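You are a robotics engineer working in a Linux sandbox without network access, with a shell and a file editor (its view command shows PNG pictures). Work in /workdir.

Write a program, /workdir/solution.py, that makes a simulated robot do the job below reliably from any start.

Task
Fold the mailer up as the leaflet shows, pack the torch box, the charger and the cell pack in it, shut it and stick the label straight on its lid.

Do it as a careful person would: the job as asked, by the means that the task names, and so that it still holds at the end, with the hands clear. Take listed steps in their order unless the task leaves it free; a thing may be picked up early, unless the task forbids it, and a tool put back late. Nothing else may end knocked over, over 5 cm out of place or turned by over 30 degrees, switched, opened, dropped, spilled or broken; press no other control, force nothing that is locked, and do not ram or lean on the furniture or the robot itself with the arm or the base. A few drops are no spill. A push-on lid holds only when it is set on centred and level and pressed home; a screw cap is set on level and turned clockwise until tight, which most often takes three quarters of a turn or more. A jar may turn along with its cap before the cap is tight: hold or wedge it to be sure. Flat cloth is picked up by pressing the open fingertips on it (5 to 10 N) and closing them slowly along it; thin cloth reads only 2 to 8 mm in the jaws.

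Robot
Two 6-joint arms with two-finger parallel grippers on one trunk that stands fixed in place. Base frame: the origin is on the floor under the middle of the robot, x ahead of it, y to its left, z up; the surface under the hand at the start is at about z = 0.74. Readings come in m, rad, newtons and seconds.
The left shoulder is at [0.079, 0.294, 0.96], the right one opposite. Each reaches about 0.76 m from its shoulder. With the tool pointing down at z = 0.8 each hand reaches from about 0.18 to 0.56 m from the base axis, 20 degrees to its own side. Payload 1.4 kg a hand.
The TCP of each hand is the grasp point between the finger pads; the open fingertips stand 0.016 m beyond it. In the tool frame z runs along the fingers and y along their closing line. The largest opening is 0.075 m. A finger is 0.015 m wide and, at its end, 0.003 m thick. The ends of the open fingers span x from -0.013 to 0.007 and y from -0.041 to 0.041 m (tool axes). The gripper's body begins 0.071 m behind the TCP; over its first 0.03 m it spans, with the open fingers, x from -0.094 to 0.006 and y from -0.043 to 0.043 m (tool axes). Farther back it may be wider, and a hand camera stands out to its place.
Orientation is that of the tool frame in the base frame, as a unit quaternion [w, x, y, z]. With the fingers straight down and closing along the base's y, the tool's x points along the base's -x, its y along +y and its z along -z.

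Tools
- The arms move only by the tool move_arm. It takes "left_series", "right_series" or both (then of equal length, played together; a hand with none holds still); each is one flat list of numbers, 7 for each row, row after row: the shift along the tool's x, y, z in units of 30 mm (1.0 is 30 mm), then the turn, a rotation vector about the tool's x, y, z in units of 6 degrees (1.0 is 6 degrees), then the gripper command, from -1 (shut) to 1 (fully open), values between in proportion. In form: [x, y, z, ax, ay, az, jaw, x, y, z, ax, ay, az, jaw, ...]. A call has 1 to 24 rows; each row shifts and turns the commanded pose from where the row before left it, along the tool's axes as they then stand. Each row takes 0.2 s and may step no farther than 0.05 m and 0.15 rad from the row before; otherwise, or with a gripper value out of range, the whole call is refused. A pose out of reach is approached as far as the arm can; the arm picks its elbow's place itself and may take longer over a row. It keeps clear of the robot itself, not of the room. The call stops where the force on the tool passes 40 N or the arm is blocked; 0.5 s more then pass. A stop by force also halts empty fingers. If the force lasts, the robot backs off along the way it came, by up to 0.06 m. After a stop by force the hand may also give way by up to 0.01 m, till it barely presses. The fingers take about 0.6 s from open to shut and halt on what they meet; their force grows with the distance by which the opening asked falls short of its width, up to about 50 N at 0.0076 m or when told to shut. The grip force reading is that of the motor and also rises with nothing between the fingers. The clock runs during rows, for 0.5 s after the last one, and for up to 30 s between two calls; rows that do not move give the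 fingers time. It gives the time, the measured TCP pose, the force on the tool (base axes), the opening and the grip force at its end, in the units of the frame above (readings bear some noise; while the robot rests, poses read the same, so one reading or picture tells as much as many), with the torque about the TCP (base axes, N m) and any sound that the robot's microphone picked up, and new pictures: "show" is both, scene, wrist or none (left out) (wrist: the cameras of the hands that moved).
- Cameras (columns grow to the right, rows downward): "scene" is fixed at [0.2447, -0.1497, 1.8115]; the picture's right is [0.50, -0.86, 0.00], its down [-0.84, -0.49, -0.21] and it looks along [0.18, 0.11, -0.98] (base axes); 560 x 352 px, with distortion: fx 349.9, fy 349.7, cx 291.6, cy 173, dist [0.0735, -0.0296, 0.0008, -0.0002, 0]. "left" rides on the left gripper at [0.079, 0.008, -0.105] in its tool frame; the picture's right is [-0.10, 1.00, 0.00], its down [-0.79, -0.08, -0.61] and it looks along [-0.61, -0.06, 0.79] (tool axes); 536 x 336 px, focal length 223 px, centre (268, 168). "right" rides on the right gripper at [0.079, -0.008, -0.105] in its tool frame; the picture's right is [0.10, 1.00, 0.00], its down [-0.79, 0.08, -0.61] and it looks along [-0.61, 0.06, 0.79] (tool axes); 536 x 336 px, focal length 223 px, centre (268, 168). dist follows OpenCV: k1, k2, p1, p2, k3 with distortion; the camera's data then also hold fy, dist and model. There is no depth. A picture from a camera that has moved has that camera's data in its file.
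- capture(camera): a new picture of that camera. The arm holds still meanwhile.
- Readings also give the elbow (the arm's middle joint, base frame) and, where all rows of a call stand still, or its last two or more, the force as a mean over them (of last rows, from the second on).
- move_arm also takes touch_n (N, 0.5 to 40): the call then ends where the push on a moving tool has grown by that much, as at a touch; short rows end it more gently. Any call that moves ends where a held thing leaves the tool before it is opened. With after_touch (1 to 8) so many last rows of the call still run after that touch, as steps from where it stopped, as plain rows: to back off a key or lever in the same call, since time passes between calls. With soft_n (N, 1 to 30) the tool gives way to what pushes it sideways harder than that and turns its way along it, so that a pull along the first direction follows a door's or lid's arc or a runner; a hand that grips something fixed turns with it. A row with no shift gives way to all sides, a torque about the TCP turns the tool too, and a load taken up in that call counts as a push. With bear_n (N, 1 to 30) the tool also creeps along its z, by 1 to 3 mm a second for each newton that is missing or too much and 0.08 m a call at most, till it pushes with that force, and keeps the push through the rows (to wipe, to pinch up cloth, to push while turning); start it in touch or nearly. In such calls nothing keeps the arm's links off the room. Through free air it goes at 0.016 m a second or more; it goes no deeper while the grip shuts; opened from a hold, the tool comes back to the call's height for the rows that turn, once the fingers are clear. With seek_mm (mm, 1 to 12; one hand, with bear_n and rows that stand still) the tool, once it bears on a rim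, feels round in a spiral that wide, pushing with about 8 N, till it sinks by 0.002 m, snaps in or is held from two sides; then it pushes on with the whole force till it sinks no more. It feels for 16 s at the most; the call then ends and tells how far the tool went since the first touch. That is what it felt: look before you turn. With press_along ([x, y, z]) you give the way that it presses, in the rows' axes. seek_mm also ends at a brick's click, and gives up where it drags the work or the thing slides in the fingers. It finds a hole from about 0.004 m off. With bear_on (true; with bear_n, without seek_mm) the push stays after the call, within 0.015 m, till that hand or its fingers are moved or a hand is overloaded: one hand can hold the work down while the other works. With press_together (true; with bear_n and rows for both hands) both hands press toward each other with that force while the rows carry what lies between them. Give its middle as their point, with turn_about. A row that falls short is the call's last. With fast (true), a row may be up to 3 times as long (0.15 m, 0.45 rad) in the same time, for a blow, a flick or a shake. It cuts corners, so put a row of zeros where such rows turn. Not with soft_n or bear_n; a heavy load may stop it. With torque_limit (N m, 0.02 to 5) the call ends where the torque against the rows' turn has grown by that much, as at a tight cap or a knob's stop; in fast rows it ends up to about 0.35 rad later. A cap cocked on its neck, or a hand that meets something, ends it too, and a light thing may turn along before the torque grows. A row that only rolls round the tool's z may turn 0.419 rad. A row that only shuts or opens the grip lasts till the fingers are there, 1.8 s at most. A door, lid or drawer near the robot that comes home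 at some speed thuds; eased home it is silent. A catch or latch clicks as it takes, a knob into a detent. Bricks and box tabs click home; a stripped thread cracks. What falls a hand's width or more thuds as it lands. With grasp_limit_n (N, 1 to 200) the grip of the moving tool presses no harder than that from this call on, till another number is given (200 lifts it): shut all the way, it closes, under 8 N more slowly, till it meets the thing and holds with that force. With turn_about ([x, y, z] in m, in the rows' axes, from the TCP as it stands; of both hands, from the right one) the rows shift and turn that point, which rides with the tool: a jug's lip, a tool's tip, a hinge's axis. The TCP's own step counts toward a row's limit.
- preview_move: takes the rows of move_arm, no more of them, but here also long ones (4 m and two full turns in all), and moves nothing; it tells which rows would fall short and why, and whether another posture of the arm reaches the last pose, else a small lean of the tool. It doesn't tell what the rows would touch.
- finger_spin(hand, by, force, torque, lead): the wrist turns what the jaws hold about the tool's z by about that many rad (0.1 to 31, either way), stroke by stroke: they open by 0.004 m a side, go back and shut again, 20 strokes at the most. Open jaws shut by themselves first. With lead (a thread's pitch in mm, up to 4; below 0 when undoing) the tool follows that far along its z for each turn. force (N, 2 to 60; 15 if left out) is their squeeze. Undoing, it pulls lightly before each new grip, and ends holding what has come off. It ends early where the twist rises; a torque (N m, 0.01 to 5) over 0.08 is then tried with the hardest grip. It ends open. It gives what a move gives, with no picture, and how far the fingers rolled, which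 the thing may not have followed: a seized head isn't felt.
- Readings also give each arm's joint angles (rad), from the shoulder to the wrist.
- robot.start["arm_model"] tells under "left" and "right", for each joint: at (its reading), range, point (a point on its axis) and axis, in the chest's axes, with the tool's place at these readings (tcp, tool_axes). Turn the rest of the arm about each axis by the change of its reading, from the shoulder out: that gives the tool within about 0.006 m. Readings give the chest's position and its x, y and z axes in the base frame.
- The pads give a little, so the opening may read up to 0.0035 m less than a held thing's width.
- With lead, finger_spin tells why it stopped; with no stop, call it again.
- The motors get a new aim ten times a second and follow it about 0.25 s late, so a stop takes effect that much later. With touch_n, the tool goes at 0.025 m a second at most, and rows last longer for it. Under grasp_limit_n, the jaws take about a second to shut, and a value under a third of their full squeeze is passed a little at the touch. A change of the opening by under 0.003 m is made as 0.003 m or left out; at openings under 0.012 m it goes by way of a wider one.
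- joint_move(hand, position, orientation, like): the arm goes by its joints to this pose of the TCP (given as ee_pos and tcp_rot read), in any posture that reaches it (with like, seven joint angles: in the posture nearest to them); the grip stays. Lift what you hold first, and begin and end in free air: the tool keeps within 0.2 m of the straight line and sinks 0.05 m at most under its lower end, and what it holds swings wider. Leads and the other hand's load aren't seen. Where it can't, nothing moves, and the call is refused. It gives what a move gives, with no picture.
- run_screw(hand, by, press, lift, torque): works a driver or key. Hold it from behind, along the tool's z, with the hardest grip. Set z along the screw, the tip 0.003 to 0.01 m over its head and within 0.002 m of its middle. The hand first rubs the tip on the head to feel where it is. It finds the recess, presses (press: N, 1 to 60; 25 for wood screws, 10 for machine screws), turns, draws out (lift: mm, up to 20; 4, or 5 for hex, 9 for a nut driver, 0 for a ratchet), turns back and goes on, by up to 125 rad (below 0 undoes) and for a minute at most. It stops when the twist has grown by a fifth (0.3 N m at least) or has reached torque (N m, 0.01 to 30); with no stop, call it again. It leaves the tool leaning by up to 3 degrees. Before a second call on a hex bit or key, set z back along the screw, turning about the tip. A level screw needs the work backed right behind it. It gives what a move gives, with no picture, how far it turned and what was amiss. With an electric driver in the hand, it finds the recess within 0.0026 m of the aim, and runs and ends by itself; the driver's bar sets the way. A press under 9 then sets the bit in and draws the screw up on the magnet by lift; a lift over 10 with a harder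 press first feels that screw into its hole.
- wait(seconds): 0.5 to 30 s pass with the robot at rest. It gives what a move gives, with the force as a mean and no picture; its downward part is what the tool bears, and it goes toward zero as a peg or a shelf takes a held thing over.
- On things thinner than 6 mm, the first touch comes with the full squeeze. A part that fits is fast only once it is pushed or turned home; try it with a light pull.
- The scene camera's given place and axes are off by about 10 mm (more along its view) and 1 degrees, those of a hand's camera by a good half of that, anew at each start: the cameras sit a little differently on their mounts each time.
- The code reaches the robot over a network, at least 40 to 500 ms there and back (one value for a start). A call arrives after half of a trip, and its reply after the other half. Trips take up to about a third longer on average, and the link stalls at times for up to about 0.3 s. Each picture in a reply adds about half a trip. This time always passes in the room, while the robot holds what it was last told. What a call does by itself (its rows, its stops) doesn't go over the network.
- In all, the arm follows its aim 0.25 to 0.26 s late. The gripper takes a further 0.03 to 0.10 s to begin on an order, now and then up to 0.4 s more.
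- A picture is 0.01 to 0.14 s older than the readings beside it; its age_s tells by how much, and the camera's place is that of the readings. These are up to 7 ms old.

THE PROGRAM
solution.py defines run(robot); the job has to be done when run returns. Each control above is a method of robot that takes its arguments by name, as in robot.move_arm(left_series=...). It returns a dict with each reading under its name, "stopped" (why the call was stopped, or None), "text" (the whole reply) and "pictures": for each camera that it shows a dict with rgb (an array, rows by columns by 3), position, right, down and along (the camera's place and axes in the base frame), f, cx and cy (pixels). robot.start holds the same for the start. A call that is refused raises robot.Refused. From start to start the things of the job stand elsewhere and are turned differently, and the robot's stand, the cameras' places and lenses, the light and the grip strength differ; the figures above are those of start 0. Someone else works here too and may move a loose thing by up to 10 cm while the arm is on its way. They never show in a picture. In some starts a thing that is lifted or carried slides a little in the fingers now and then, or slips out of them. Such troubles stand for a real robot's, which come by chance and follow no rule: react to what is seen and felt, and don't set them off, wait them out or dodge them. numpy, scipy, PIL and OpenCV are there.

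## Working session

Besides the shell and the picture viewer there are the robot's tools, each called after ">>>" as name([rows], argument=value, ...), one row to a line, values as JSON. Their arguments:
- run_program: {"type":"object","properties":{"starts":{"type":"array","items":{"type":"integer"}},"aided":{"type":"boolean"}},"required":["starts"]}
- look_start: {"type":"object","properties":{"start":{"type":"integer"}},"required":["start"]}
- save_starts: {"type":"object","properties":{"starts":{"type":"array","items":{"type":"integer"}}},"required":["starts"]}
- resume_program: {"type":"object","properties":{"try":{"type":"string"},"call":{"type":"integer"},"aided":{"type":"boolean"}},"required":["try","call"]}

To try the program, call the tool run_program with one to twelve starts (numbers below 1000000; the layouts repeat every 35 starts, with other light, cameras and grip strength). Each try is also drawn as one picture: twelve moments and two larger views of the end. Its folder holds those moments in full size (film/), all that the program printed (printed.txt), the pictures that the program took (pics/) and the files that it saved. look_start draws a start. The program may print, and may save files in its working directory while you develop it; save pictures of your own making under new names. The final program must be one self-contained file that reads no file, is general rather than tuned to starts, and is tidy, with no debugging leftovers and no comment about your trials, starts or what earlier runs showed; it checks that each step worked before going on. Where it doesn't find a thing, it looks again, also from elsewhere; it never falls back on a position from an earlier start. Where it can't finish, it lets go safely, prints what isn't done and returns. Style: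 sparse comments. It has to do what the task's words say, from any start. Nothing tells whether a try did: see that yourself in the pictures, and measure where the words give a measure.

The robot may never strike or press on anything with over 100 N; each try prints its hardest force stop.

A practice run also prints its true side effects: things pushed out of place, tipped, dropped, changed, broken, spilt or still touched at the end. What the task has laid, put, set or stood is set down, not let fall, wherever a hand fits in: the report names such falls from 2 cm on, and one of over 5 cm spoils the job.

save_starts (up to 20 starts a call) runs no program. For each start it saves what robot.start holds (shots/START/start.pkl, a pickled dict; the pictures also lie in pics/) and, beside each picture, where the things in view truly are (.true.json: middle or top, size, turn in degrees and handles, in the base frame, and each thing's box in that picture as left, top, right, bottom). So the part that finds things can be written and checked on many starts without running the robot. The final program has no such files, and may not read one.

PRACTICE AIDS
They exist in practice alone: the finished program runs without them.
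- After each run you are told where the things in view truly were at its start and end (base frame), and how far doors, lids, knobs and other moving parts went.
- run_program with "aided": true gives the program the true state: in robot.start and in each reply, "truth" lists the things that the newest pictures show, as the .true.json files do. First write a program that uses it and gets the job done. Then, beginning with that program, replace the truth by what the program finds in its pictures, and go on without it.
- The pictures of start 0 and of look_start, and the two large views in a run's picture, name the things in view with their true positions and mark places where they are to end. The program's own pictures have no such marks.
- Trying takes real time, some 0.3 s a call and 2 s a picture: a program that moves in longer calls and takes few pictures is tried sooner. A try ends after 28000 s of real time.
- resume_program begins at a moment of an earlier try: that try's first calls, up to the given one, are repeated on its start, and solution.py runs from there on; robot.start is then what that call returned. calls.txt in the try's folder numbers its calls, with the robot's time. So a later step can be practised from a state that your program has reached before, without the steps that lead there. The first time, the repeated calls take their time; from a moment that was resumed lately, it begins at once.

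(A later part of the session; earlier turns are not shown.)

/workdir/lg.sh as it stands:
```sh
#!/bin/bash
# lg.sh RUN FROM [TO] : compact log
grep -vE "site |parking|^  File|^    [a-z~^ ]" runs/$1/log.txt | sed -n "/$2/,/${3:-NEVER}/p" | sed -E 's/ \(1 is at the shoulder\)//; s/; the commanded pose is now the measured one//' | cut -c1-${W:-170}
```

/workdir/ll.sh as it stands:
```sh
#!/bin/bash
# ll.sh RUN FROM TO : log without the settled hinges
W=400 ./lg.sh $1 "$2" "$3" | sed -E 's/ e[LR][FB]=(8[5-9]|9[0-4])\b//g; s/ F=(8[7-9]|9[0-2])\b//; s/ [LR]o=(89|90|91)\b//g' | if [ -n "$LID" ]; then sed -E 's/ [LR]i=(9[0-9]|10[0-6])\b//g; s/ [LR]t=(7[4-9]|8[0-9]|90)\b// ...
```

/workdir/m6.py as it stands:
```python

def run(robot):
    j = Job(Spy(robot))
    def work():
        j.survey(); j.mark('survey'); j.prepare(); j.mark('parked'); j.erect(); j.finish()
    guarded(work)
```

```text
truly, at the start (base frame, m): mailer middle [0.473, -0.128, 0.741], turned -32.0 degrees; torch box middle [0.411, 0.169, 0.753], turned -30.0 degrees; mailer inside top [0.475, -0.125, 0.743], turned -32.0 degrees; charger middle [0.525, 0.283, 0.751], turned -117.0 degrees; cell pack middle [0.376, -0.33, 0.752], turned 97.0 degrees; label middle [0.557, -0.385, 0.815], turned -63.0 degrees; mailer left inner wall middle [0.303, -0.023, 0.741], turned to 0.0 degrees (shut 90.0, open 0.0); mailer left wall top middle [0.332, -0.041, 0.741], turned to 0.0 degrees (shut 90.0, open 0.0); mailer left outer wall middle [0.362, -0.06, 0.741], turned to 0.0 degrees (shut 90.0, open 0.0); mailer left back ear middle [0.417, 0.014, 0.741], turned to 0.0 degrees (shut 90.0, open 0.0); mailer left front ear middle [0.32, -0.142, 0.741], turned to -0.0 degrees (shut 90.0, open 0.0); mailer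 left lid wing middle [0.476, 0.088, 0.741], turned to 0.0 degrees (shut 90.0, open 0.0); mailer front wall middle [0.424, -0.207, 0.741], turned to 0.0 degrees (shut 90.0, open 0.0); mailer back wall middle [0.522, -0.049, 0.741], turned to -0.0 degrees (shut 90.0, open 0.0); mailer right front ear middle [0.528, -0.27, 0.741], turned to -0.0 degrees (shut 90.0, open 0.0); mailer lid middle [0.57, 0.029, 0.741], turned to -0.0 degrees (shut 90.0, open 0.0)
truly, at the end (base frame, m): mailer middle [0.424, -0.001, 0.742], turned -84.0 degrees; torch box middle [0.427, 0.052, 0.756], turned 90.0 degrees; mailer inside top [0.428, -0.001, 0.743], turned -84.0 degrees; charger middle [0.433, 0.007, 0.754], turned -86.0 degrees; cell pack middle [0.436, -0.035, 0.755], turned 95.0 degrees; label middle [0.557, -0.385, 0.815], turned -63.0 degrees; mailer right front ear middle [0.4, -0.099, 0.772], turned to 89.6 degrees (shut 90.0, open 0.0); mailer right wall top middle [0.434, -0.095, 0.805], turned to 82.4 degrees (shut 90.0, open 0.0); mailer right outer wall middle [0.434, -0.099, 0.773], turned to 90.0 degrees (shut 90.0, open 0.0); mailer tuck flap middle [0.436, 0.0, 0.933], turned to 56.2 degrees (shut 90.0, open 0.0); mailer right lid wing middle [0.459, -0.083, 0.86], turned to 94.2 degrees (shut 90.0, open 0.0); mailer front wall middle [0.363, -0.007, 0.773], turned to 90.1 degrees (shut 90.0, open 0.0); mailer back wall middle [0.485, 0.005, 0.773], turned to 90.9 degrees (shut 90.0, open 0.0); mailer lid middle [0.473, 0.004, 0.863], turned to 10.1 degrees (shut 90.0, open 0.0); mailer left lid wing middle [0.442, 0.087, 0.86], turned to 93.4 degrees (shut 90.0, open 0.0); mailer left inner wall middle [0.416, 0.09, 0.775], turned to 102.5 degrees (shut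 90.0, open 0.0)
truly, parts that move: mailer left inner wall turns from 90 (shut) to 0 (open) degrees: 0 at the start, 0 to 115.2 on the way, 102.5 at the end; mailer left wall top turns from 90 (shut) to 0 (open) degrees: 0 at the start, 0 to 80.8 on the way, 76.6 at the end; mailer left outer wall turns from 90 (shut) to 0 (open) degrees: 0 at the start, 0 to 90.4 on the way, 89.7 at the end; mailer left back ear turns from 90 (shut) to 0 (open) degrees: 0 at the start, -2.7 to 172 on the way, 88.7 at the end; mailer left front ear turns from 90 (shut) to 0 (open) degrees: -0 at the start, -0 to 171.3 on the way, 89.6 at the end; mailer left lid wing turns from 90 (shut) to 0 (open) degrees: 0 at the start, -2.5 to 172 on the way, 93.4 at the end; mailer front wall turns from 90 (shut) to 0 (open) degrees: 0 at the start, 0 to 123.2 on the way, 90.1 at the end; mailer back wall turns from 90 (shut) to 0 (open) degrees: -0 at the start, -0 to 136.2 on the way, 90.9 at the end
ENDED Stuck('could not shut the lid')

start 7: the program ran to its end; ended at 1029 s after 553 calls; force stops 0; side effects: sp mailer right side is still touched; sp mailer right inner is still touched; sp mailer front is still touched; picture: runs/105_start7/film.png
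truly, at the start (base frame, m): mailer middle [0.445, 0.086, 0.741], turned -103.0 degrees; torch box middle [0.595, 0.38, 0.753], turned -136.0 degrees; mailer inside top [0.449, 0.085, 0.743], turned -103.0 degrees; charger middle [0.378, 0.364, 0.751], turned -20.0 degrees; cell pack middle [0.411, -0.438, 0.752], turned 168.0 degrees; label middle [0.649, -0.372, 0.815], turned -94.0 degrees; mailer front wall middle [0.354, 0.107, 0.741], turned to 0.0 degrees (shut 90.0, open 0.0); mailer left front ear middle [0.384, 0.226, 0.741], turned to -0.0 degrees (shut 90.0, open 0.0); mailer right front ear middle [0.327, -0.012, 0.741], turned to -0.0 degrees (shut 90.0, open 0.0); mailer left outer wall middle [0.475, 0.212, 0.741], turned to 0.0 degrees (shut 90.0, open 0.0); mailer right outer wall middle [0.415, -0.041, 0.741], turned to 0.0 degrees (shut 90.0, open 0.0); mailer left wall top middle [0.483, 0.246, 0.741], turned to 0.0 degrees (shut 90.0, open 0.0); mailer right wall top middle [0.407, -0.075, 0.741], turned to 0.0 degrees (shut 90.0, open 0.0); mailer left inner wall middle [0.491, 0.28, 0.741], turned to 0.0 degrees (shut 90.0, open 0.0); mailer back wall middle [0.535, 0.064, 0.741], turned to -0.0 degrees (shut 90.0, open 0.0); mailer right inner wall middle [0.399, -0.108, 0.741], turned to 0.0 degrees (shut 90.0, open 0.0)
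truly, at the end (base frame, m): mailer middle [0.421, 0.031, 0.741], turned -88.0 degrees; torch box middle [0.427, 0.086, 0.756], turned -96.0 degrees; charger middle [0.429, 0.038, 0.754], turned -88.0 degrees; cell pack middle [0.43, -0.005, 0.755], turned -87.0 degrees; label middle [0.649, -0.372, 0.815], turned -94.0 degrees; mailer right front ear middle [0.39, -0.065, 0.772], turned to 89.6 degrees (shut 90.0, open 0.0); mailer right wall top middle [0.425, -0.064, 0.805], turned to 80.9 degrees (shut 90.0, open 0.0); mailer right inner wall middle [0.425, -0.061, 0.775], turned to 99.5 degrees (shut 90.0, open 0.0); mailer right outer wall middle [0.425, -0.067, 0.773], turned to 89.9 degrees (shut 90.0, open 0.0); mailer tuck flap middle [0.432, 0.032, 0.932], turned to 56.7 degrees (shut 90.0, open 0.0); mailer right lid wing middle [0.45, -0.052, 0.86], turned to 95.5 degrees (shut 90.0, open 0.0); mailer front wall middle [0.359, 0.029, 0.773], turned to 89.3 degrees (shut 90.0, open 0.0); mailer back wall middle [0.482, 0.034, 0.773], turned to 91.0 degrees (shut 90.0, open 0.0); mailer lid middle [0.469, 0.033, 0.863], turned to 10.4 degrees (shut 90.0, open 0.0); mailer left lid wing middle [0.443, 0.117, 0.86], turned to 95.4 degrees (shut 90.0, open 0.0); mailer left inner wall middle [0.417, 0.123, 0.774], turned to 97.3 degrees (shut 90.0, open 0.0)
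truly, parts that move: mailer front wall turns from 90 (shut) to 0 (open) degrees: 0 at the start, -2.2 to 123.4 on the way, 89.3 at the end; mailer left front ear turns from 90 (shut) to 0 (open) degrees: -0 at the start, -0 to 172 on the way, 89.5 at the end; mailer right front ear turns from 90 (shut) to 0 (open) degrees: -0 at the start, -0 to 170.6 on the way, 89.6 at the end; mailer left outer wall turns from 90 (shut) to 0 (open) degrees: 0 at the start, 0 to 90.4 on the way, 89.6 at the end; mailer right outer wall turns from 90 (shut) to 0 (open) degrees: 0 at the start, 0 to 90.4 on the way, 89.9 at the end; mailer left wall top turns from 90 (shut) to 0 (open) degrees: 0 at the start, 0 to 85.7 on the way, 82 at the end; mailer right wall top turns from 90 (shut) to 0 (open) degrees: 0 at the start, 0 to 99.3 on the way, 80.9 at the end; mailer left inner wall turns from 90 (shut) to 0 (open) degrees: 0 at the start, 0 to 110.2 on the way, 97.3 at the end
ENDED Stuck('could not shut the lid')

start 17: the program ran to its end; ended at 1034 s after 580 calls; force stops 0; side effects: sp mailer right side is still touched; sp mailer right inner is still touched; picture: runs/105_start17/film.png
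truly, at the start (base frame, m): mailer middle [0.375, 0.008, 0.741], turned -106.0 degrees; torch box middle [0.353, 0.31, 0.753], turned 34.0 degrees; mailer inside top [0.378, 0.007, 0.743], turned -106.0 degrees; charger middle [0.646, 0.305, 0.751], turned -141.0 degrees; cell pack middle [0.312, -0.443, 0.752], turned -22.0 degrees; label middle [0.475, -0.364, 0.815], turned -88.0 degrees; mailer right wall top middle [0.329, -0.151, 0.741], turned to 0.0 degrees (shut 90.0, open 0.0); mailer right inner wall middle [0.32, -0.184, 0.741], turned to 0.0 degrees (shut 90.0, open 0.0); mailer right outer wall middle [0.339, -0.117, 0.741], turned to 0.0 degrees (shut 90.0, open 0.0); mailer right front ear middle [0.253, -0.085, 0.741], turned to -0.0 degrees (shut 90.0, open 0.0); mailer right back ear middle [0.429, -0.135, 0.741], turned to 0.0 degrees (shut 90.0, open 0.0); mailer front wall middle [0.285, 0.033, 0.741], turned to 0.0 degrees (shut 90.0, open 0.0); mailer left front ear middle [0.32, 0.151, 0.741], turned to -0.0 degrees (shut 90.0, open 0.0); mailer left outer wall middle [0.41, 0.133, 0.741], turned to 0.0 degrees (shut 90.0, open 0.0); mailer left wall top middle [0.42, 0.166, 0.741], turned to 0.0 degrees (shut 90.0, open 0.0); mailer back wall middle [0.464, -0.018, 0.741], turned to -0.0 degrees (shut 90.0, open 0.0)
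truly, at the end (base frame, m): mailer middle [0.403, 0.011, 0.741], turned -89.0 degrees; torch box middle [0.414, 0.06, 0.756], turned 85.0 degrees; charger middle [0.417, 0.02, 0.754], turned -91.0 degrees; cell pack middle [0.412, -0.021, 0.755], turned 91.0 degrees; label middle [0.475, -0.364, 0.815], turned -88.0 degrees; mailer right front ear middle [0.37, -0.084, 0.772], turned to 89.6 degrees (shut 90.0, open 0.0); mailer right wall top middle [0.404, -0.084, 0.805], turned to 80.4 degrees (shut 90.0, open 0.0); mailer right outer wall middle [0.404, -0.087, 0.773], turned to 89.7 degrees (shut 90.0, open 0.0); mailer tuck flap middle [0.427, 0.011, 0.936], turned to 58.1 degrees (shut 90.0, open 0.0); mailer right lid wing middle [0.435, -0.074, 0.863], turned to 94.6 degrees (shut 90.0, open 0.0); mailer front wall middle [0.341, 0.011, 0.773], turned to 89.6 degrees (shut 90.0, open 0.0); mailer back wall middle [0.464, 0.012, 0.773], turned to 91.0 degrees (shut 90.0, open 0.0); mailer lid middle [0.458, 0.012, 0.864], turned to 4.6 degrees (shut 90.0, open 0.0); mailer left lid wing middle [0.433, 0.097, 0.863], turned to 94.6 degrees (shut 90.0, open 0.0); mailer left inner wall middle [0.402, 0.103, 0.775], turned to 98.2 degrees (shut 90.0, open 0.0); mailer left wall top middle [0.402, 0.106, 0.805], turned to 81.1 degrees (shut 90.0, open 0.0)
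truly, parts that move: mailer right wall top turns from 90 (shut) to 0 (open) degrees: 0 at the start, 0 to 99.3 on the way, 80.4 at the end; mailer right inner wall turns from 90 (shut) to 0 (open) degrees: 0 at the start, 0 to 103.3 on the way, 99.8 at the end; mailer right outer wall turns from 90 (shut) to 0 (open) degrees: 0 at the start, 0 to 90.4 on the way, 89.7 at the end; mailer right front ear turns from 90 (shut) to 0 (open) degrees: -0 at the start, -0 to 169 on the way, 89.6 at the end; mailer right back ear turns from 90 (shut) to 0 (open) degrees: 0 at the start, -1.2 to 172 on the way, 89.6 at the end; mailer front wall turns from 90 (shut) to 0 (open) degrees: 0 at the start, 0 to 123.7 on the way, 89.6 at the end; mailer left front ear turns from 90 (shut) to 0 (open) degrees: -0 at the start, -0 to 171.1 on the way, 89.5 at the end; mailer left outer wall turns from 90 (shut) to 0 (open) degrees: 0 at the start, 0 to 90.4 on the way, 89.6 at the end
ENDED Stuck('could not shut the lid')

start 11: the program ran to its end; ended at 914 s after 612 calls; force stops 1, the hardest at 43 N; side effects: sp mailer right side is still touched; sp mailer right inner is still touched; picture: runs/105_start11/film.png
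truly, at the start (base frame, m): mailer middle [0.429, 0.041, 0.741], turned -9.0 degrees; torch box middle [0.506, 0.418, 0.753], turned -31.0 degrees; mailer inside top [0.43, 0.045, 0.743], turned -9.0 degrees; charger middle [0.261, 0.222, 0.751], turned -99.0 degrees; cell pack middle [0.256, -0.198, 0.752], turned -74.0 degrees; label middle [0.375, -0.282, 0.815], turned -53.0 degrees; mailer left front ear middle [0.294, -0.029, 0.741], turned to -0.0 degrees (shut 90.0, open 0.0); mailer front wall middle [0.414, -0.05, 0.741], turned to 0.0 degrees (shut 90.0, open 0.0); label feeder middle [0.403, -0.261, 0.777], turned -53.0 degrees; mailer left back ear middle [0.324, 0.152, 0.741], turned to 0.0 degrees (shut 90.0, open 0.0); mailer left lid wing middle [0.351, 0.242, 0.741], turned to 0.0 degrees (shut 90.0, open 0.0); mailer left wall top middle [0.267, 0.068, 0.741], turned to 0.0 degrees (shut 90.0, open 0.0); mailer left outer wall middle [0.301, 0.063, 0.741], turned to 0.0 degrees (shut 90.0, open 0.0); mailer left inner wall middle [0.233, 0.074, 0.741], turned to 0.0 degrees (shut 90.0, open 0.0); mailer back wall middle [0.445, 0.133, 0.741], turned to -0.0 degrees (shut 90.0, open 0.0); mailer right front ear middle [0.535, -0.069, 0.741], turned to -0.0 degrees (shut 90.0, open 0.0)
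truly, at the end (base frame, m): mailer middle [0.429, 0.025, 0.741], turned -88.0 degrees; torch box middle [0.44, 0.079, 0.756], turned -94.0 degrees; mailer inside top [0.433, 0.026, 0.743], turned -88.0 degrees; charger middle [0.438, 0.036, 0.754], turned -89.0 degrees; cell pack middle [0.439, -0.007, 0.755], turned -88.0 degrees; label middle [0.375, -0.282, 0.815], turned -53.0 degrees; mailer right front ear middle [0.398, -0.071, 0.772], turned to 89.8 degrees (shut 90.0, open 0.0); mailer right wall top middle [0.433, -0.069, 0.805], turned to 80.4 degrees (shut 90.0, open 0.0); mailer right outer wall middle [0.433, -0.073, 0.773], turned to 90.3 degrees (shut 90.0, open 0.0); mailer tuck flap middle [0.451, 0.026, 0.936], turned to 55.9 degrees (shut 90.0, open 0.0); mailer right lid wing middle [0.462, -0.059, 0.862], turned to 93.9 degrees (shut 90.0, open 0.0); mailer front wall middle [0.367, 0.023, 0.773], turned to 89.6 degrees (shut 90.0, open 0.0); mailer back wall middle [0.49, 0.028, 0.773], turned to 91.1 degrees (shut 90.0, open 0.0); mailer lid middle [0.483, 0.027, 0.864], turned to 5.4 degrees (shut 90.0, open 0.0); mailer left lid wing middle [0.456, 0.112, 0.862], turned to 94.1 degrees (shut 90.0, open 0.0); label feeder middle [0.403, -0.261, 0.777], turned -53.0 degrees
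truly, parts that move: mailer left front ear turns from 90 (shut) to 0 (open) degrees: -0 at the start, -0 to 168.9 on the way, 89.5 at the end; mailer front wall turns from 90 (shut) to 0 (open) degrees: 0 at the start, 0 to 123.8 on the way, 89.6 at the end; mailer left back ear turns from 90 (shut) to 0 (open) degrees: 0 at the start, -3.2 to 172 on the way, 89.6 at the end; mailer left lid wing turns from 90 (shut) to 0 (open) degrees: 0 at the start, -6.2 to 172 on the way, 94.1 at the end; mailer left wall top turns from 90 (shut) to 0 (open) degrees: 0 at the start, 0 to 85.4 on the way, 80.6 at the end; mailer left outer wall turns from 90 (shut) to 0 (open) degrees: 0 at the start, 0 to 90.5 on the way, 89.6 at the end; mailer left inner wall turns from 90 (shut) to 0 (open) degrees: 0 at the start, 0 to 122.5 on the way, 98.6 at the end; mailer back wall turns from 90 (shut) to 0 (open) degrees: -0 at the start, -0 to 136.5 on the way, 91.1 at the end
ENDED Stuck('could not shut the lid')

start 30: the program ran to its end; ended at 580 s after 285 calls; force stops 0; side effects: sp mailer front is still touched; picture: runs/105_start30/film.png
truly, at the start (base frame, m): mailer middle [0.409, 0.148, 0.741], turned -97.0 degrees; torch box middle [0.331, 0.424, 0.753], turned -79.0 degrees; mailer inside top [0.413, 0.148, 0.743], turned -97.0 degrees; charger middle [0.572, 0.35, 0.751], turned 95.0 degrees; cell pack middle [0.336, -0.206, 0.752], turned 104.0 degrees; label middle [0.587, -0.102, 0.815], turned -101.0 degrees; mailer left front ear middle [0.332, 0.28, 0.741], turned to -0.0 degrees (shut 90.0, open 0.0); mailer left outer wall middle [0.424, 0.277, 0.741], turned to 0.0 degrees (shut 90.0, open 0.0); mailer right front ear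 middle [0.304, 0.037, 0.741], turned to -0.0 degrees (shut 90.0, open 0.0); mailer left wall top middle [0.428, 0.312, 0.741], turned to 0.0 degrees (shut 90.0, open 0.0); mailer front wall middle [0.317, 0.159, 0.741], turned to 0.0 degrees (shut 90.0, open 0.0); mailer left inner wall middle [0.432, 0.346, 0.741], turned to 0.0 degrees (shut 90.0, open 0.0); mailer right inner wall middle [0.386, -0.05, 0.741], turned to 0.0 degrees (shut 90.0, open 0.0); mailer right wall top middle [0.39, -0.016, 0.741], turned to 0.0 degrees (shut 90.0, open 0.0); mailer right outer wall middle [0.394, 0.019, 0.741], turned to 0.0 degrees (shut 90.0, open 0.0); mailer left back ear middle [0.514, 0.259, 0.741], turned to 0.0 degrees (shut 90.0, open 0.0)
truly, at the end (base frame, m): mailer middle [0.374, 0.037, 0.743], turned -86.0 degrees; torch box middle [0.336, 0.429, 0.753], turned -64.0 degrees; mailer inside top [0.378, 0.037, 0.744], turned -86.0 degrees; charger middle [0.532, 0.457, 0.751], turned 109.0 degrees; cell pack middle [0.425, -0.342, 0.752], turned 84.0 degrees; label middle [0.604, -0.091, 0.815], turned -111.0 degrees; mailer left front ear middle [0.32, 0.154, 0.771], turned to 19.7 degrees (shut 90.0, open 0.0); mailer front wall middle [0.32, 0.033, 0.773], turned to 102.4 degrees (shut 90.0, open 0.0); mailer right front ear middle [0.328, -0.089, 0.771], turned to 0.8 degrees (shut 90.0, open 0.0); mailer left outer wall middle [0.365, 0.167, 0.743], turned to -2.6 degrees (shut 90.0, open 0.0); mailer right outer wall middle [0.384, -0.093, 0.742], turned to 0.7 degrees (shut 90.0, open 0.0); mailer left wall top middle [0.362, 0.201, 0.741], turned to 2.1 degrees (shut 90.0, open 0.0); mailer right back ear middle [0.461, -0.049, 0.778], turned to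 95.8 degrees (shut 90.0, open 0.0); mailer left back ear middle [0.448, 0.136, 0.78], turned to 92.1 degrees (shut 90.0, open 0.0); mailer right wall top middle [0.386, -0.127, 0.742], turned to 0.4 degrees (shut 90.0, open 0.0); mailer left inner wall middle [0.36, 0.236, 0.742], turned to 1.3 degrees (shut 90.0, open 0.0)
truly, parts that move: mailer left front ear turns from 90 (shut) to 0 (open) degrees: -0 at the start, -0 to 88.1 on the way, 19.7 at the end; mailer left outer wall turns from 90 (shut) to 0 (open) degrees: 0 at the start, -10.2 to 0.9 on the way, -2.6 at the end; mailer right front ear turns from 90 (shut) to 0 (open) degrees: -0 at the start, -2 to 5.6 on the way, 0.8 at the end; mailer left wall top turns from 90 (shut) to 0 (open) degrees: 0 at the start, 0 to 4.7 on the way, 2.1 at the end; mailer front wall turns from 90 (shut) to 0 (open) degrees: 0 at the start, 0 to 123.9 on the way, 102.4 at the end; mailer left inner wall turns from 90 (shut) to 0 (open) degrees: 0 at the start, 0 to 2.6 on the way, 1.3 at the end; mailer right inner wall turns from 90 (shut) to 0 (open) degrees: 0 at the start, 0 to 0.3 on the way, 0.3 at the end; mailer right wall top turns from 90 (shut) to 0 (open) degrees: 0 at the start, 0 to 0.5 on the way, 0.4 at the end
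ENDED Stuck('could not fold in an ear')

start 6: the program ran to its end; ended at 1231 s after 722 calls; force stops 0; side effects: sp mailer right side is still touched; sp mailer right inner is still touched; picture: runs/105_start6/film.png
truly, at the start (base frame, m): mailer middle [0.436, -0.074, 0.741], turned 82.0 degrees; torch box middle [0.387, 0.301, 0.753], turned -88.0 degrees; mailer inside top [0.432, -0.074, 0.743], turned 82.0 degrees; charger middle [0.542, 0.238, 0.751], turned -8.0 degrees; cell pack middle [0.426, -0.411, 0.752], turned -3.0 degrees; label middle [0.532, -0.384, 0.815], turned -57.0 degrees; black lead middle [0.374, 0.495, 0.743]; mailer left lid wing middle [0.238, -0.159, 0.741], turned to 0.0 degrees (shut 90.0, open 0.0); mailer left back ear middle [0.329, -0.183, 0.741], turned to 0.0 degrees (shut 90.0, open 0.0); black plug middle [0.486, 0.467, 0.746], turned -90.0 degrees; mailer lid middle [0.253, -0.05, 0.741], turned to -0.0 degrees (shut 90.0, open 0.0); mailer back wall middle [0.344, -0.062, 0.741], turned to -0.0 degrees (shut 90.0, open 0.0); mailer left outer wall middle [0.419, -0.203, 0.741], turned to 0.0 degrees (shut 90.0, open 0.0); mailer left wall top middle [0.414, -0.238, 0.741], turned to 0.0 degrees (shut 90.0, open 0.0); black plug middle [0.486, 0.523, 0.746], turned -90.0 degrees; mailer left inner wall middle [0.409, -0.272, 0.741], turned to 0.0 degrees (shut 90.0, open 0.0)
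truly, at the end (base frame, m): mailer middle [0.396, -0.031, 0.741], turned -80.0 degrees; torch box middle [0.394, 0.021, 0.756], turned -85.0 degrees; mailer inside top [0.4, -0.03, 0.743], turned -80.0 degrees; charger middle [0.398, -0.026, 0.754], turned -80.0 degrees; cell pack middle [0.407, -0.068, 0.755], turned 100.0 degrees; label middle [0.532, -0.384, 0.815], turned -57.0 degrees; mailer right front ear middle [0.379, -0.13, 0.772], turned to 89.6 degrees (shut 90.0, open 0.0); mailer right wall top middle [0.413, -0.124, 0.805], turned to 82.7 degrees (shut 90.0, open 0.0); mailer right outer wall middle [0.413, -0.128, 0.773], turned to 89.7 degrees (shut 90.0, open 0.0); mailer tuck flap middle [0.405, -0.029, 0.932], turned to 56.1 degrees (shut 90.0, open 0.0); mailer right lid wing middle [0.435, -0.11, 0.859], turned to 93.6 degrees (shut 90.0, open 0.0); mailer front wall middle [0.335, -0.042, 0.773], turned to 89.6 degrees (shut 90.0, open 0.0); mailer back wall middle [0.456, -0.02, 0.773], turned to 91.1 degrees (shut 90.0, open 0.0); mailer lid middle [0.443, -0.022, 0.863], turned to 10.8 degrees (shut 90.0, open 0.0); mailer left lid wing middle [0.405, 0.058, 0.859], turned to 93.9 degrees (shut 90.0, open 0.0); mailer left inner wall middle [0.379, 0.059, 0.774], turned to 94.7 degrees (shut 90.0, open 0.0)
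truly, parts that move: mailer left lid wing turns from 90 (shut) to 0 (open) degrees: 0 at the start, -2.2 to 172 on the way, 93.9 at the end; mailer left back ear turns from 90 (shut) to 0 (open) degrees: 0 at the start, -3.3 to 172 on the way, 89.6 at the end; mailer lid turns from 90 (shut) to 0 (open) degrees: -0 at the start, -21.4 to 22.9 on the way, 10.8 at the end; mailer back wall turns from 90 (shut) to 0 (open) degrees: -0 at the start, -0 to 136.7 on the way, 91.1 at the end; mailer left outer wall turns from 90 (shut) to 0 (open) degrees: 0 at the start, 0 to 90.4 on the way, 89.6 at the end; mailer left wall top turns from 90 (shut) to 0 (open) degrees: 0 at the start, 0 to 99.4 on the way, 84.6 at the end; mailer left inner wall turns from 90 (shut) to 0 (open) degrees: 0 at the start, 0 to 111.4 on the way, 94.7 at the end; mailer left front ear turns from 90 (shut) to 0 (open) degrees: -0 at the start, -0 to 170.2 on the way, 89.5 at the end
ENDED Stuck('could not shut the lid')
```

```bash
cd /workdir
LID=1 C=150 ./ll.sh 105_start10 "== packed" | head -75
```

```text
== packed #357 t=640 real=1897 cpu=47
   look #362 q0.86/257 dM 0 -0 0.2
#364 hold l tip -96 -28 39 F 0 1 0 w9.0 | wL=-2 (417 12 -91)
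   look #368 q0.75/199 dM 1 -0 -0.2
#370 grip r tip 122 60 147 F -0 -1 0 w2.3 | wL=-2 (417 12 -91)
#372 bent r tip 107 37 148 F -1 -1 -0 w2.3 | lid=-2 wL=-2 wR=56 (417 12 -91)
   look #376 q0.67/174 dM -0 -0 -0.4
#376 wing | wL=-2 wR=48 (417 12 -91)
#379 70 r tip 99 52 134 F 2 -3 0 w47.4 | wR=78 (417 12 -91)
#380 115 r tip 64 42 137 F 2 -1 -0 w48.3 | wR=118 (417 11 -91)
#381 135 r tip 56 47 138 F 2 -2 -0 w36.6 | wR=133 (418 12 -91)
#382 175 r tip 56 60 136 F 1 -2 1 w6.7 | wL=-2 wR=172 (417 13 -91)
   look #386 q0.75/193 dM 0 -0 0.1 wR-4
#386 wing | wL=-2 wR=95 (417 13 -91)
#390 hold r tip 95 -26 40 F 0 0 1 w9.0 | wL=-2 wR=95 (417 12 -91)
   look #397 q0.81/236 dM -0 -2 -0.2
#399 grip l tip -124 63 146 F -0 -2 -0 w2.3 | wL=-3 wR=95 (417 12 -91)
#401 bent l tip -109 36 147 F -1 -4 -2 w2.3 | lid=-3 wL=55 wR=95 (417 12 -91)
   look #405 q0.76/214 dM 0 -1 0.1
#405 wing | wL=47 wR=95 (417 12 -91)
#407 70 l tip -98 51 136 F -2 1 0 w47.1 | wL=79 wR=95 (417 12 -91)
#408 115 l tip -62 43 138 F -2 2 -0 w48.3 | wL=119 wR=95 (418 13 -91)
#409 135 l tip -55 48 138 F -1 4 -0 w34.5 | wL=136 wR=95 (418 13 -92)
#410 175 l tip -56 60 137 F -1 -1 1 w6.4 | wL=172 wR=95 (418 12 -91)
   look #414 q0.83/207 dM 1 -2 -0.3
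#414 wing | wL=94 wR=95 (418 12 -91)
   look #419 q0.80/185 dM 1 -2 -0.1
#421 grip l tip -10 63 213 F 0 2 2 w2.3 | wL=94 wR=95 (418 12 -91)
#422 turned 5 l tip -11 102 173 F -1 -2 2 w2.3 | B=84 lid=-24 tuck=112 wL=94 wR=95 (420 10 -92)
   look #427 q0.84/179 dM 0 -1 0.3
#427 tuck | tuck=57 wL=94 wR=95 (419 10 -92)
#430 landed l tip 6 68 198 F -1 -5 -1 w52.2 | lid=-2 tuck=58 wL=94 wR=95 (419 10 -92)
#431 92 l tip 3 50 173 F 0 6 8 w54.5 | lid=16 tuck=61 wL=94 wR=95 (419 10 -92)
#432 110 l tip 8 44 171 F -0 -3 7 w54.5 | lid=16 tuck=75 wL=94 wR=95 (419 10 -92)
   look #436 q0.80/111 dM -1 -2 -0.2 tuck+38
   OVERRIDE tuck
#436 vee l tip 9 41 171 F -0 1 8 w50.4 | lid=16 tuck=75 wL=94 wR=95 (419 10 -92)
   look #440 q0.81/157 dM 0 -1 0.2
#443 landed l tip 6 45 196 F 1 -1 0 w55.4 | lid=7 tuck=58 wL=94 wR=95 (419 11 -92)
#444 92 l tip 5 41 174 F -0 -2 4 w55.4 | lid=16 tuck=71 wL=94 wR=95 (419 11 -92)
#445 110 l tip 8 37 171 F -1 -1 8 w52.7 | lid=16 tuck=76 wL=94 wR=95 (419 11 -92)
   look #449 q0.80/109 dM 0 -1 -0.2 F-4 tuck+37
   OVERRIDE tuck
#449 vee l tip 10 35 170 F -1 2 8 w49.9 | lid=16 tuck=77 wL=94 wR=95 (419 11 -92)
   look #453 q0.81/162 dM 1 -1 -0.4 F-5 wL-5
#455 landed l tip 5 48 196 F 0 1 1 w55.4 | lid=6 tuck=58 wL=94 wR=95 (419 11 -92)
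#456 92 l tip 5 42 174 F 0 2 5 w55.4 | lid=16 tuck=70 wL=94 wR=95 (419 11 -92)
#457 110 l tip 7 38 171 F -1 -2 8 w55.4 | lid=16 tuck=75 wL=94 wR=95 (419 11 -92)
   look #461 q0.79/109 dM 1 -1 0.2 F-5 tuck+36
   OVERRIDE tuck
#461 vee l tip 10 35 170 F -1 -0 7 w50.6 | lid=16 tuck=77 wL=94 wR=95 (419 11 -92)
   look #465 q0.81/161 dM 1 -1 -0.2 F-6
#467 landed l tip 5 46 196 F -0 -1 -0 w55.7 | lid=6 tuck=57 wL=94 wR=95 (419 11 -92)
#468 92 l tip 4 40 174 F -1 3 5 w55.7 | lid=16 tuck=72 wL=94 wR=95 (419 11 -92)
#469 110 l tip 7 36 171 F -0 -1 7 w52.9 | lid=16 tuck=77 wL=94 wR=95 (419 11 -92)
   look #473 q0.76/103 dM 1 -1 -0.1 F-6 tuck+35
   OVERRIDE tuck
#473 vee l tip 8 35 170 F -1 2 7 w49.9 | lid=15 tuck=78 wL=94 wR=95 (419 11 -92)
   look #477 q0.81/161 dM 1 -1 -0.2 F-7 wL-4
#479 landed l tip 4 45 195 F -0 -6 -0 w55.0 | lid=7 tuck=58 wL=94 wR=95 (419 11 -92)
#480 92 l tip 5 41 174 F -1 -4 5 w53.8 | lid=16 tuck=71 wL=94 wR=95 (419 11 -92)
#481 110 l tip 7 38 172 F -1 4 7 w54.1 | lid=16 tuck=75 wL=94 wR=95 (419 11 -92)
   look #485 q0.78/111 dM 1 -1 -0.2 F-7 tuck+37
   OVERRIDE tuck
#485 vee l tip 10 35 171 F -0 0 7 w49.9 | lid=16 tuck=76 wL=94 wR=95 (419 11 -92)
   look #489 q0.82/162 dM 1 -1 -0.1 F-8
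#491 landed l tip 6 45 195 F -1 -5 -1 w54.7 | lid=7 tuck=58 wL=94 wR=95 (419 11 -92)
#492 92 l tip 3 40 173 F 0 -5 4 w54.7 | lid=16 tuck=74 wL=94 wR=95 (419 11 -92)
#493 110 l tip 6 37 171 F -1 -4 7 w54.7 | lid=16 tuck=75 wL=94 wR=95 (419 11 -92)
   look #497 q0.77/102 dM 0 -1 -0.1 F-8 tuck+36
   OVERRIDE tuck
#497 vee l tip 8 35 170 F -1 0 7 w49.9 | lid=16 tuck=77 wL=94 wR=95 (419 11 -92)
   look #501 q0.81/161 dM 1 -1 0.0 F-8
#504 landed l tip 5 47 195 F 0 -2 0 w55.0 | lid=6 tuck=57 wL=94 wR=95 (419 11 -92)
#505 92 l tip 6 43 174 F -1 -2 4 w53.8 | lid=16 tuck=68 wL=94 wR=95 (419 11 -92)
```

```bash
cd /workdir && ls && wc -l lib.py card.py see.py world.py eyes.py hands.py sites.py job.py job2.py devh.py m6.py calibs.py main.py 2>/dev/null; cat b.sh; ls old; nproc; free -g
```

```text
b.sh
cal1.py
cal2.py
calibs.py
cam.py
card.py
clr.py
crop.py
dev.py
devh.py
dk.py
dry.py
dry2.py
dry3.py
eyes.py
geo.py
hands.py
hs.sh
job.py
job2.py
layouts.pkl
lg.sh
lib.py
lidp.py
ll.sh
m1.py
m2.py
m3.py
m4.py
m5.py
m6.py
m7.py
mk.sh
mont.py
old
opt1.py
opt2.py
opt3.py
outl.py
pb.py
pe.py
pics
poses.pkl
pr.sh
rec.py
res.py
resume.py
runs
see.py
shots
sites.py
solution.py
start0
stats.py
t1.py
t2.py
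t3.py
t4.py
t5.py
ti.py
tp.py
tp2.py
tp3.py
v
world.py
xl.py
   296 lib.py
    65 card.py
   296 see.py
    98 world.py
   227 eyes.py
   204 hands.py
   176 sites.py
   410 job.py
   310 job2.py
   130 devh.py
     6 m6.py
     2 calibs.py
  2220 total
#!/bin/bash
# b.sh main.py : builds the dev solution, with cached calibrations
python - <<'P'
import glob,pickle,base64,zlib
C={}
for f in sorted(glob.glob('runs/*/calib.pkl')):
    try: k,v=pickle.load(open(f,'rb')); C[k]=v
    except Exception: pass
open('calibs.py','w').write('\nCALIBS = pickle.loads(zlib.decompress(base64.b64decode(%r)))\n'%base64.b64encode(zlib.compress(pickle.dumps(C))))
P
./mk.sh lib.py card.py see.py world.py eyes.py hands.py sites.py job.py job2.py devh.py calibs.py "$@"
card.py
e1.py
e10.py
e11.py
e12.py
e13.py
e14.py
e2.py
e3.py
e4.py
e5.py
e6.py
e7.py
e8.py
e9.py
fitc.py
fitk.py
job.py
job_089.py
job_096.py
kin0.py
lib.py
v1
v2
v3
v4
v5
v6
v7
2
               total        used        free      shared  buff/cache   available
Mem:               3           0           3           0           0           3
Swap:              0           0           0
```

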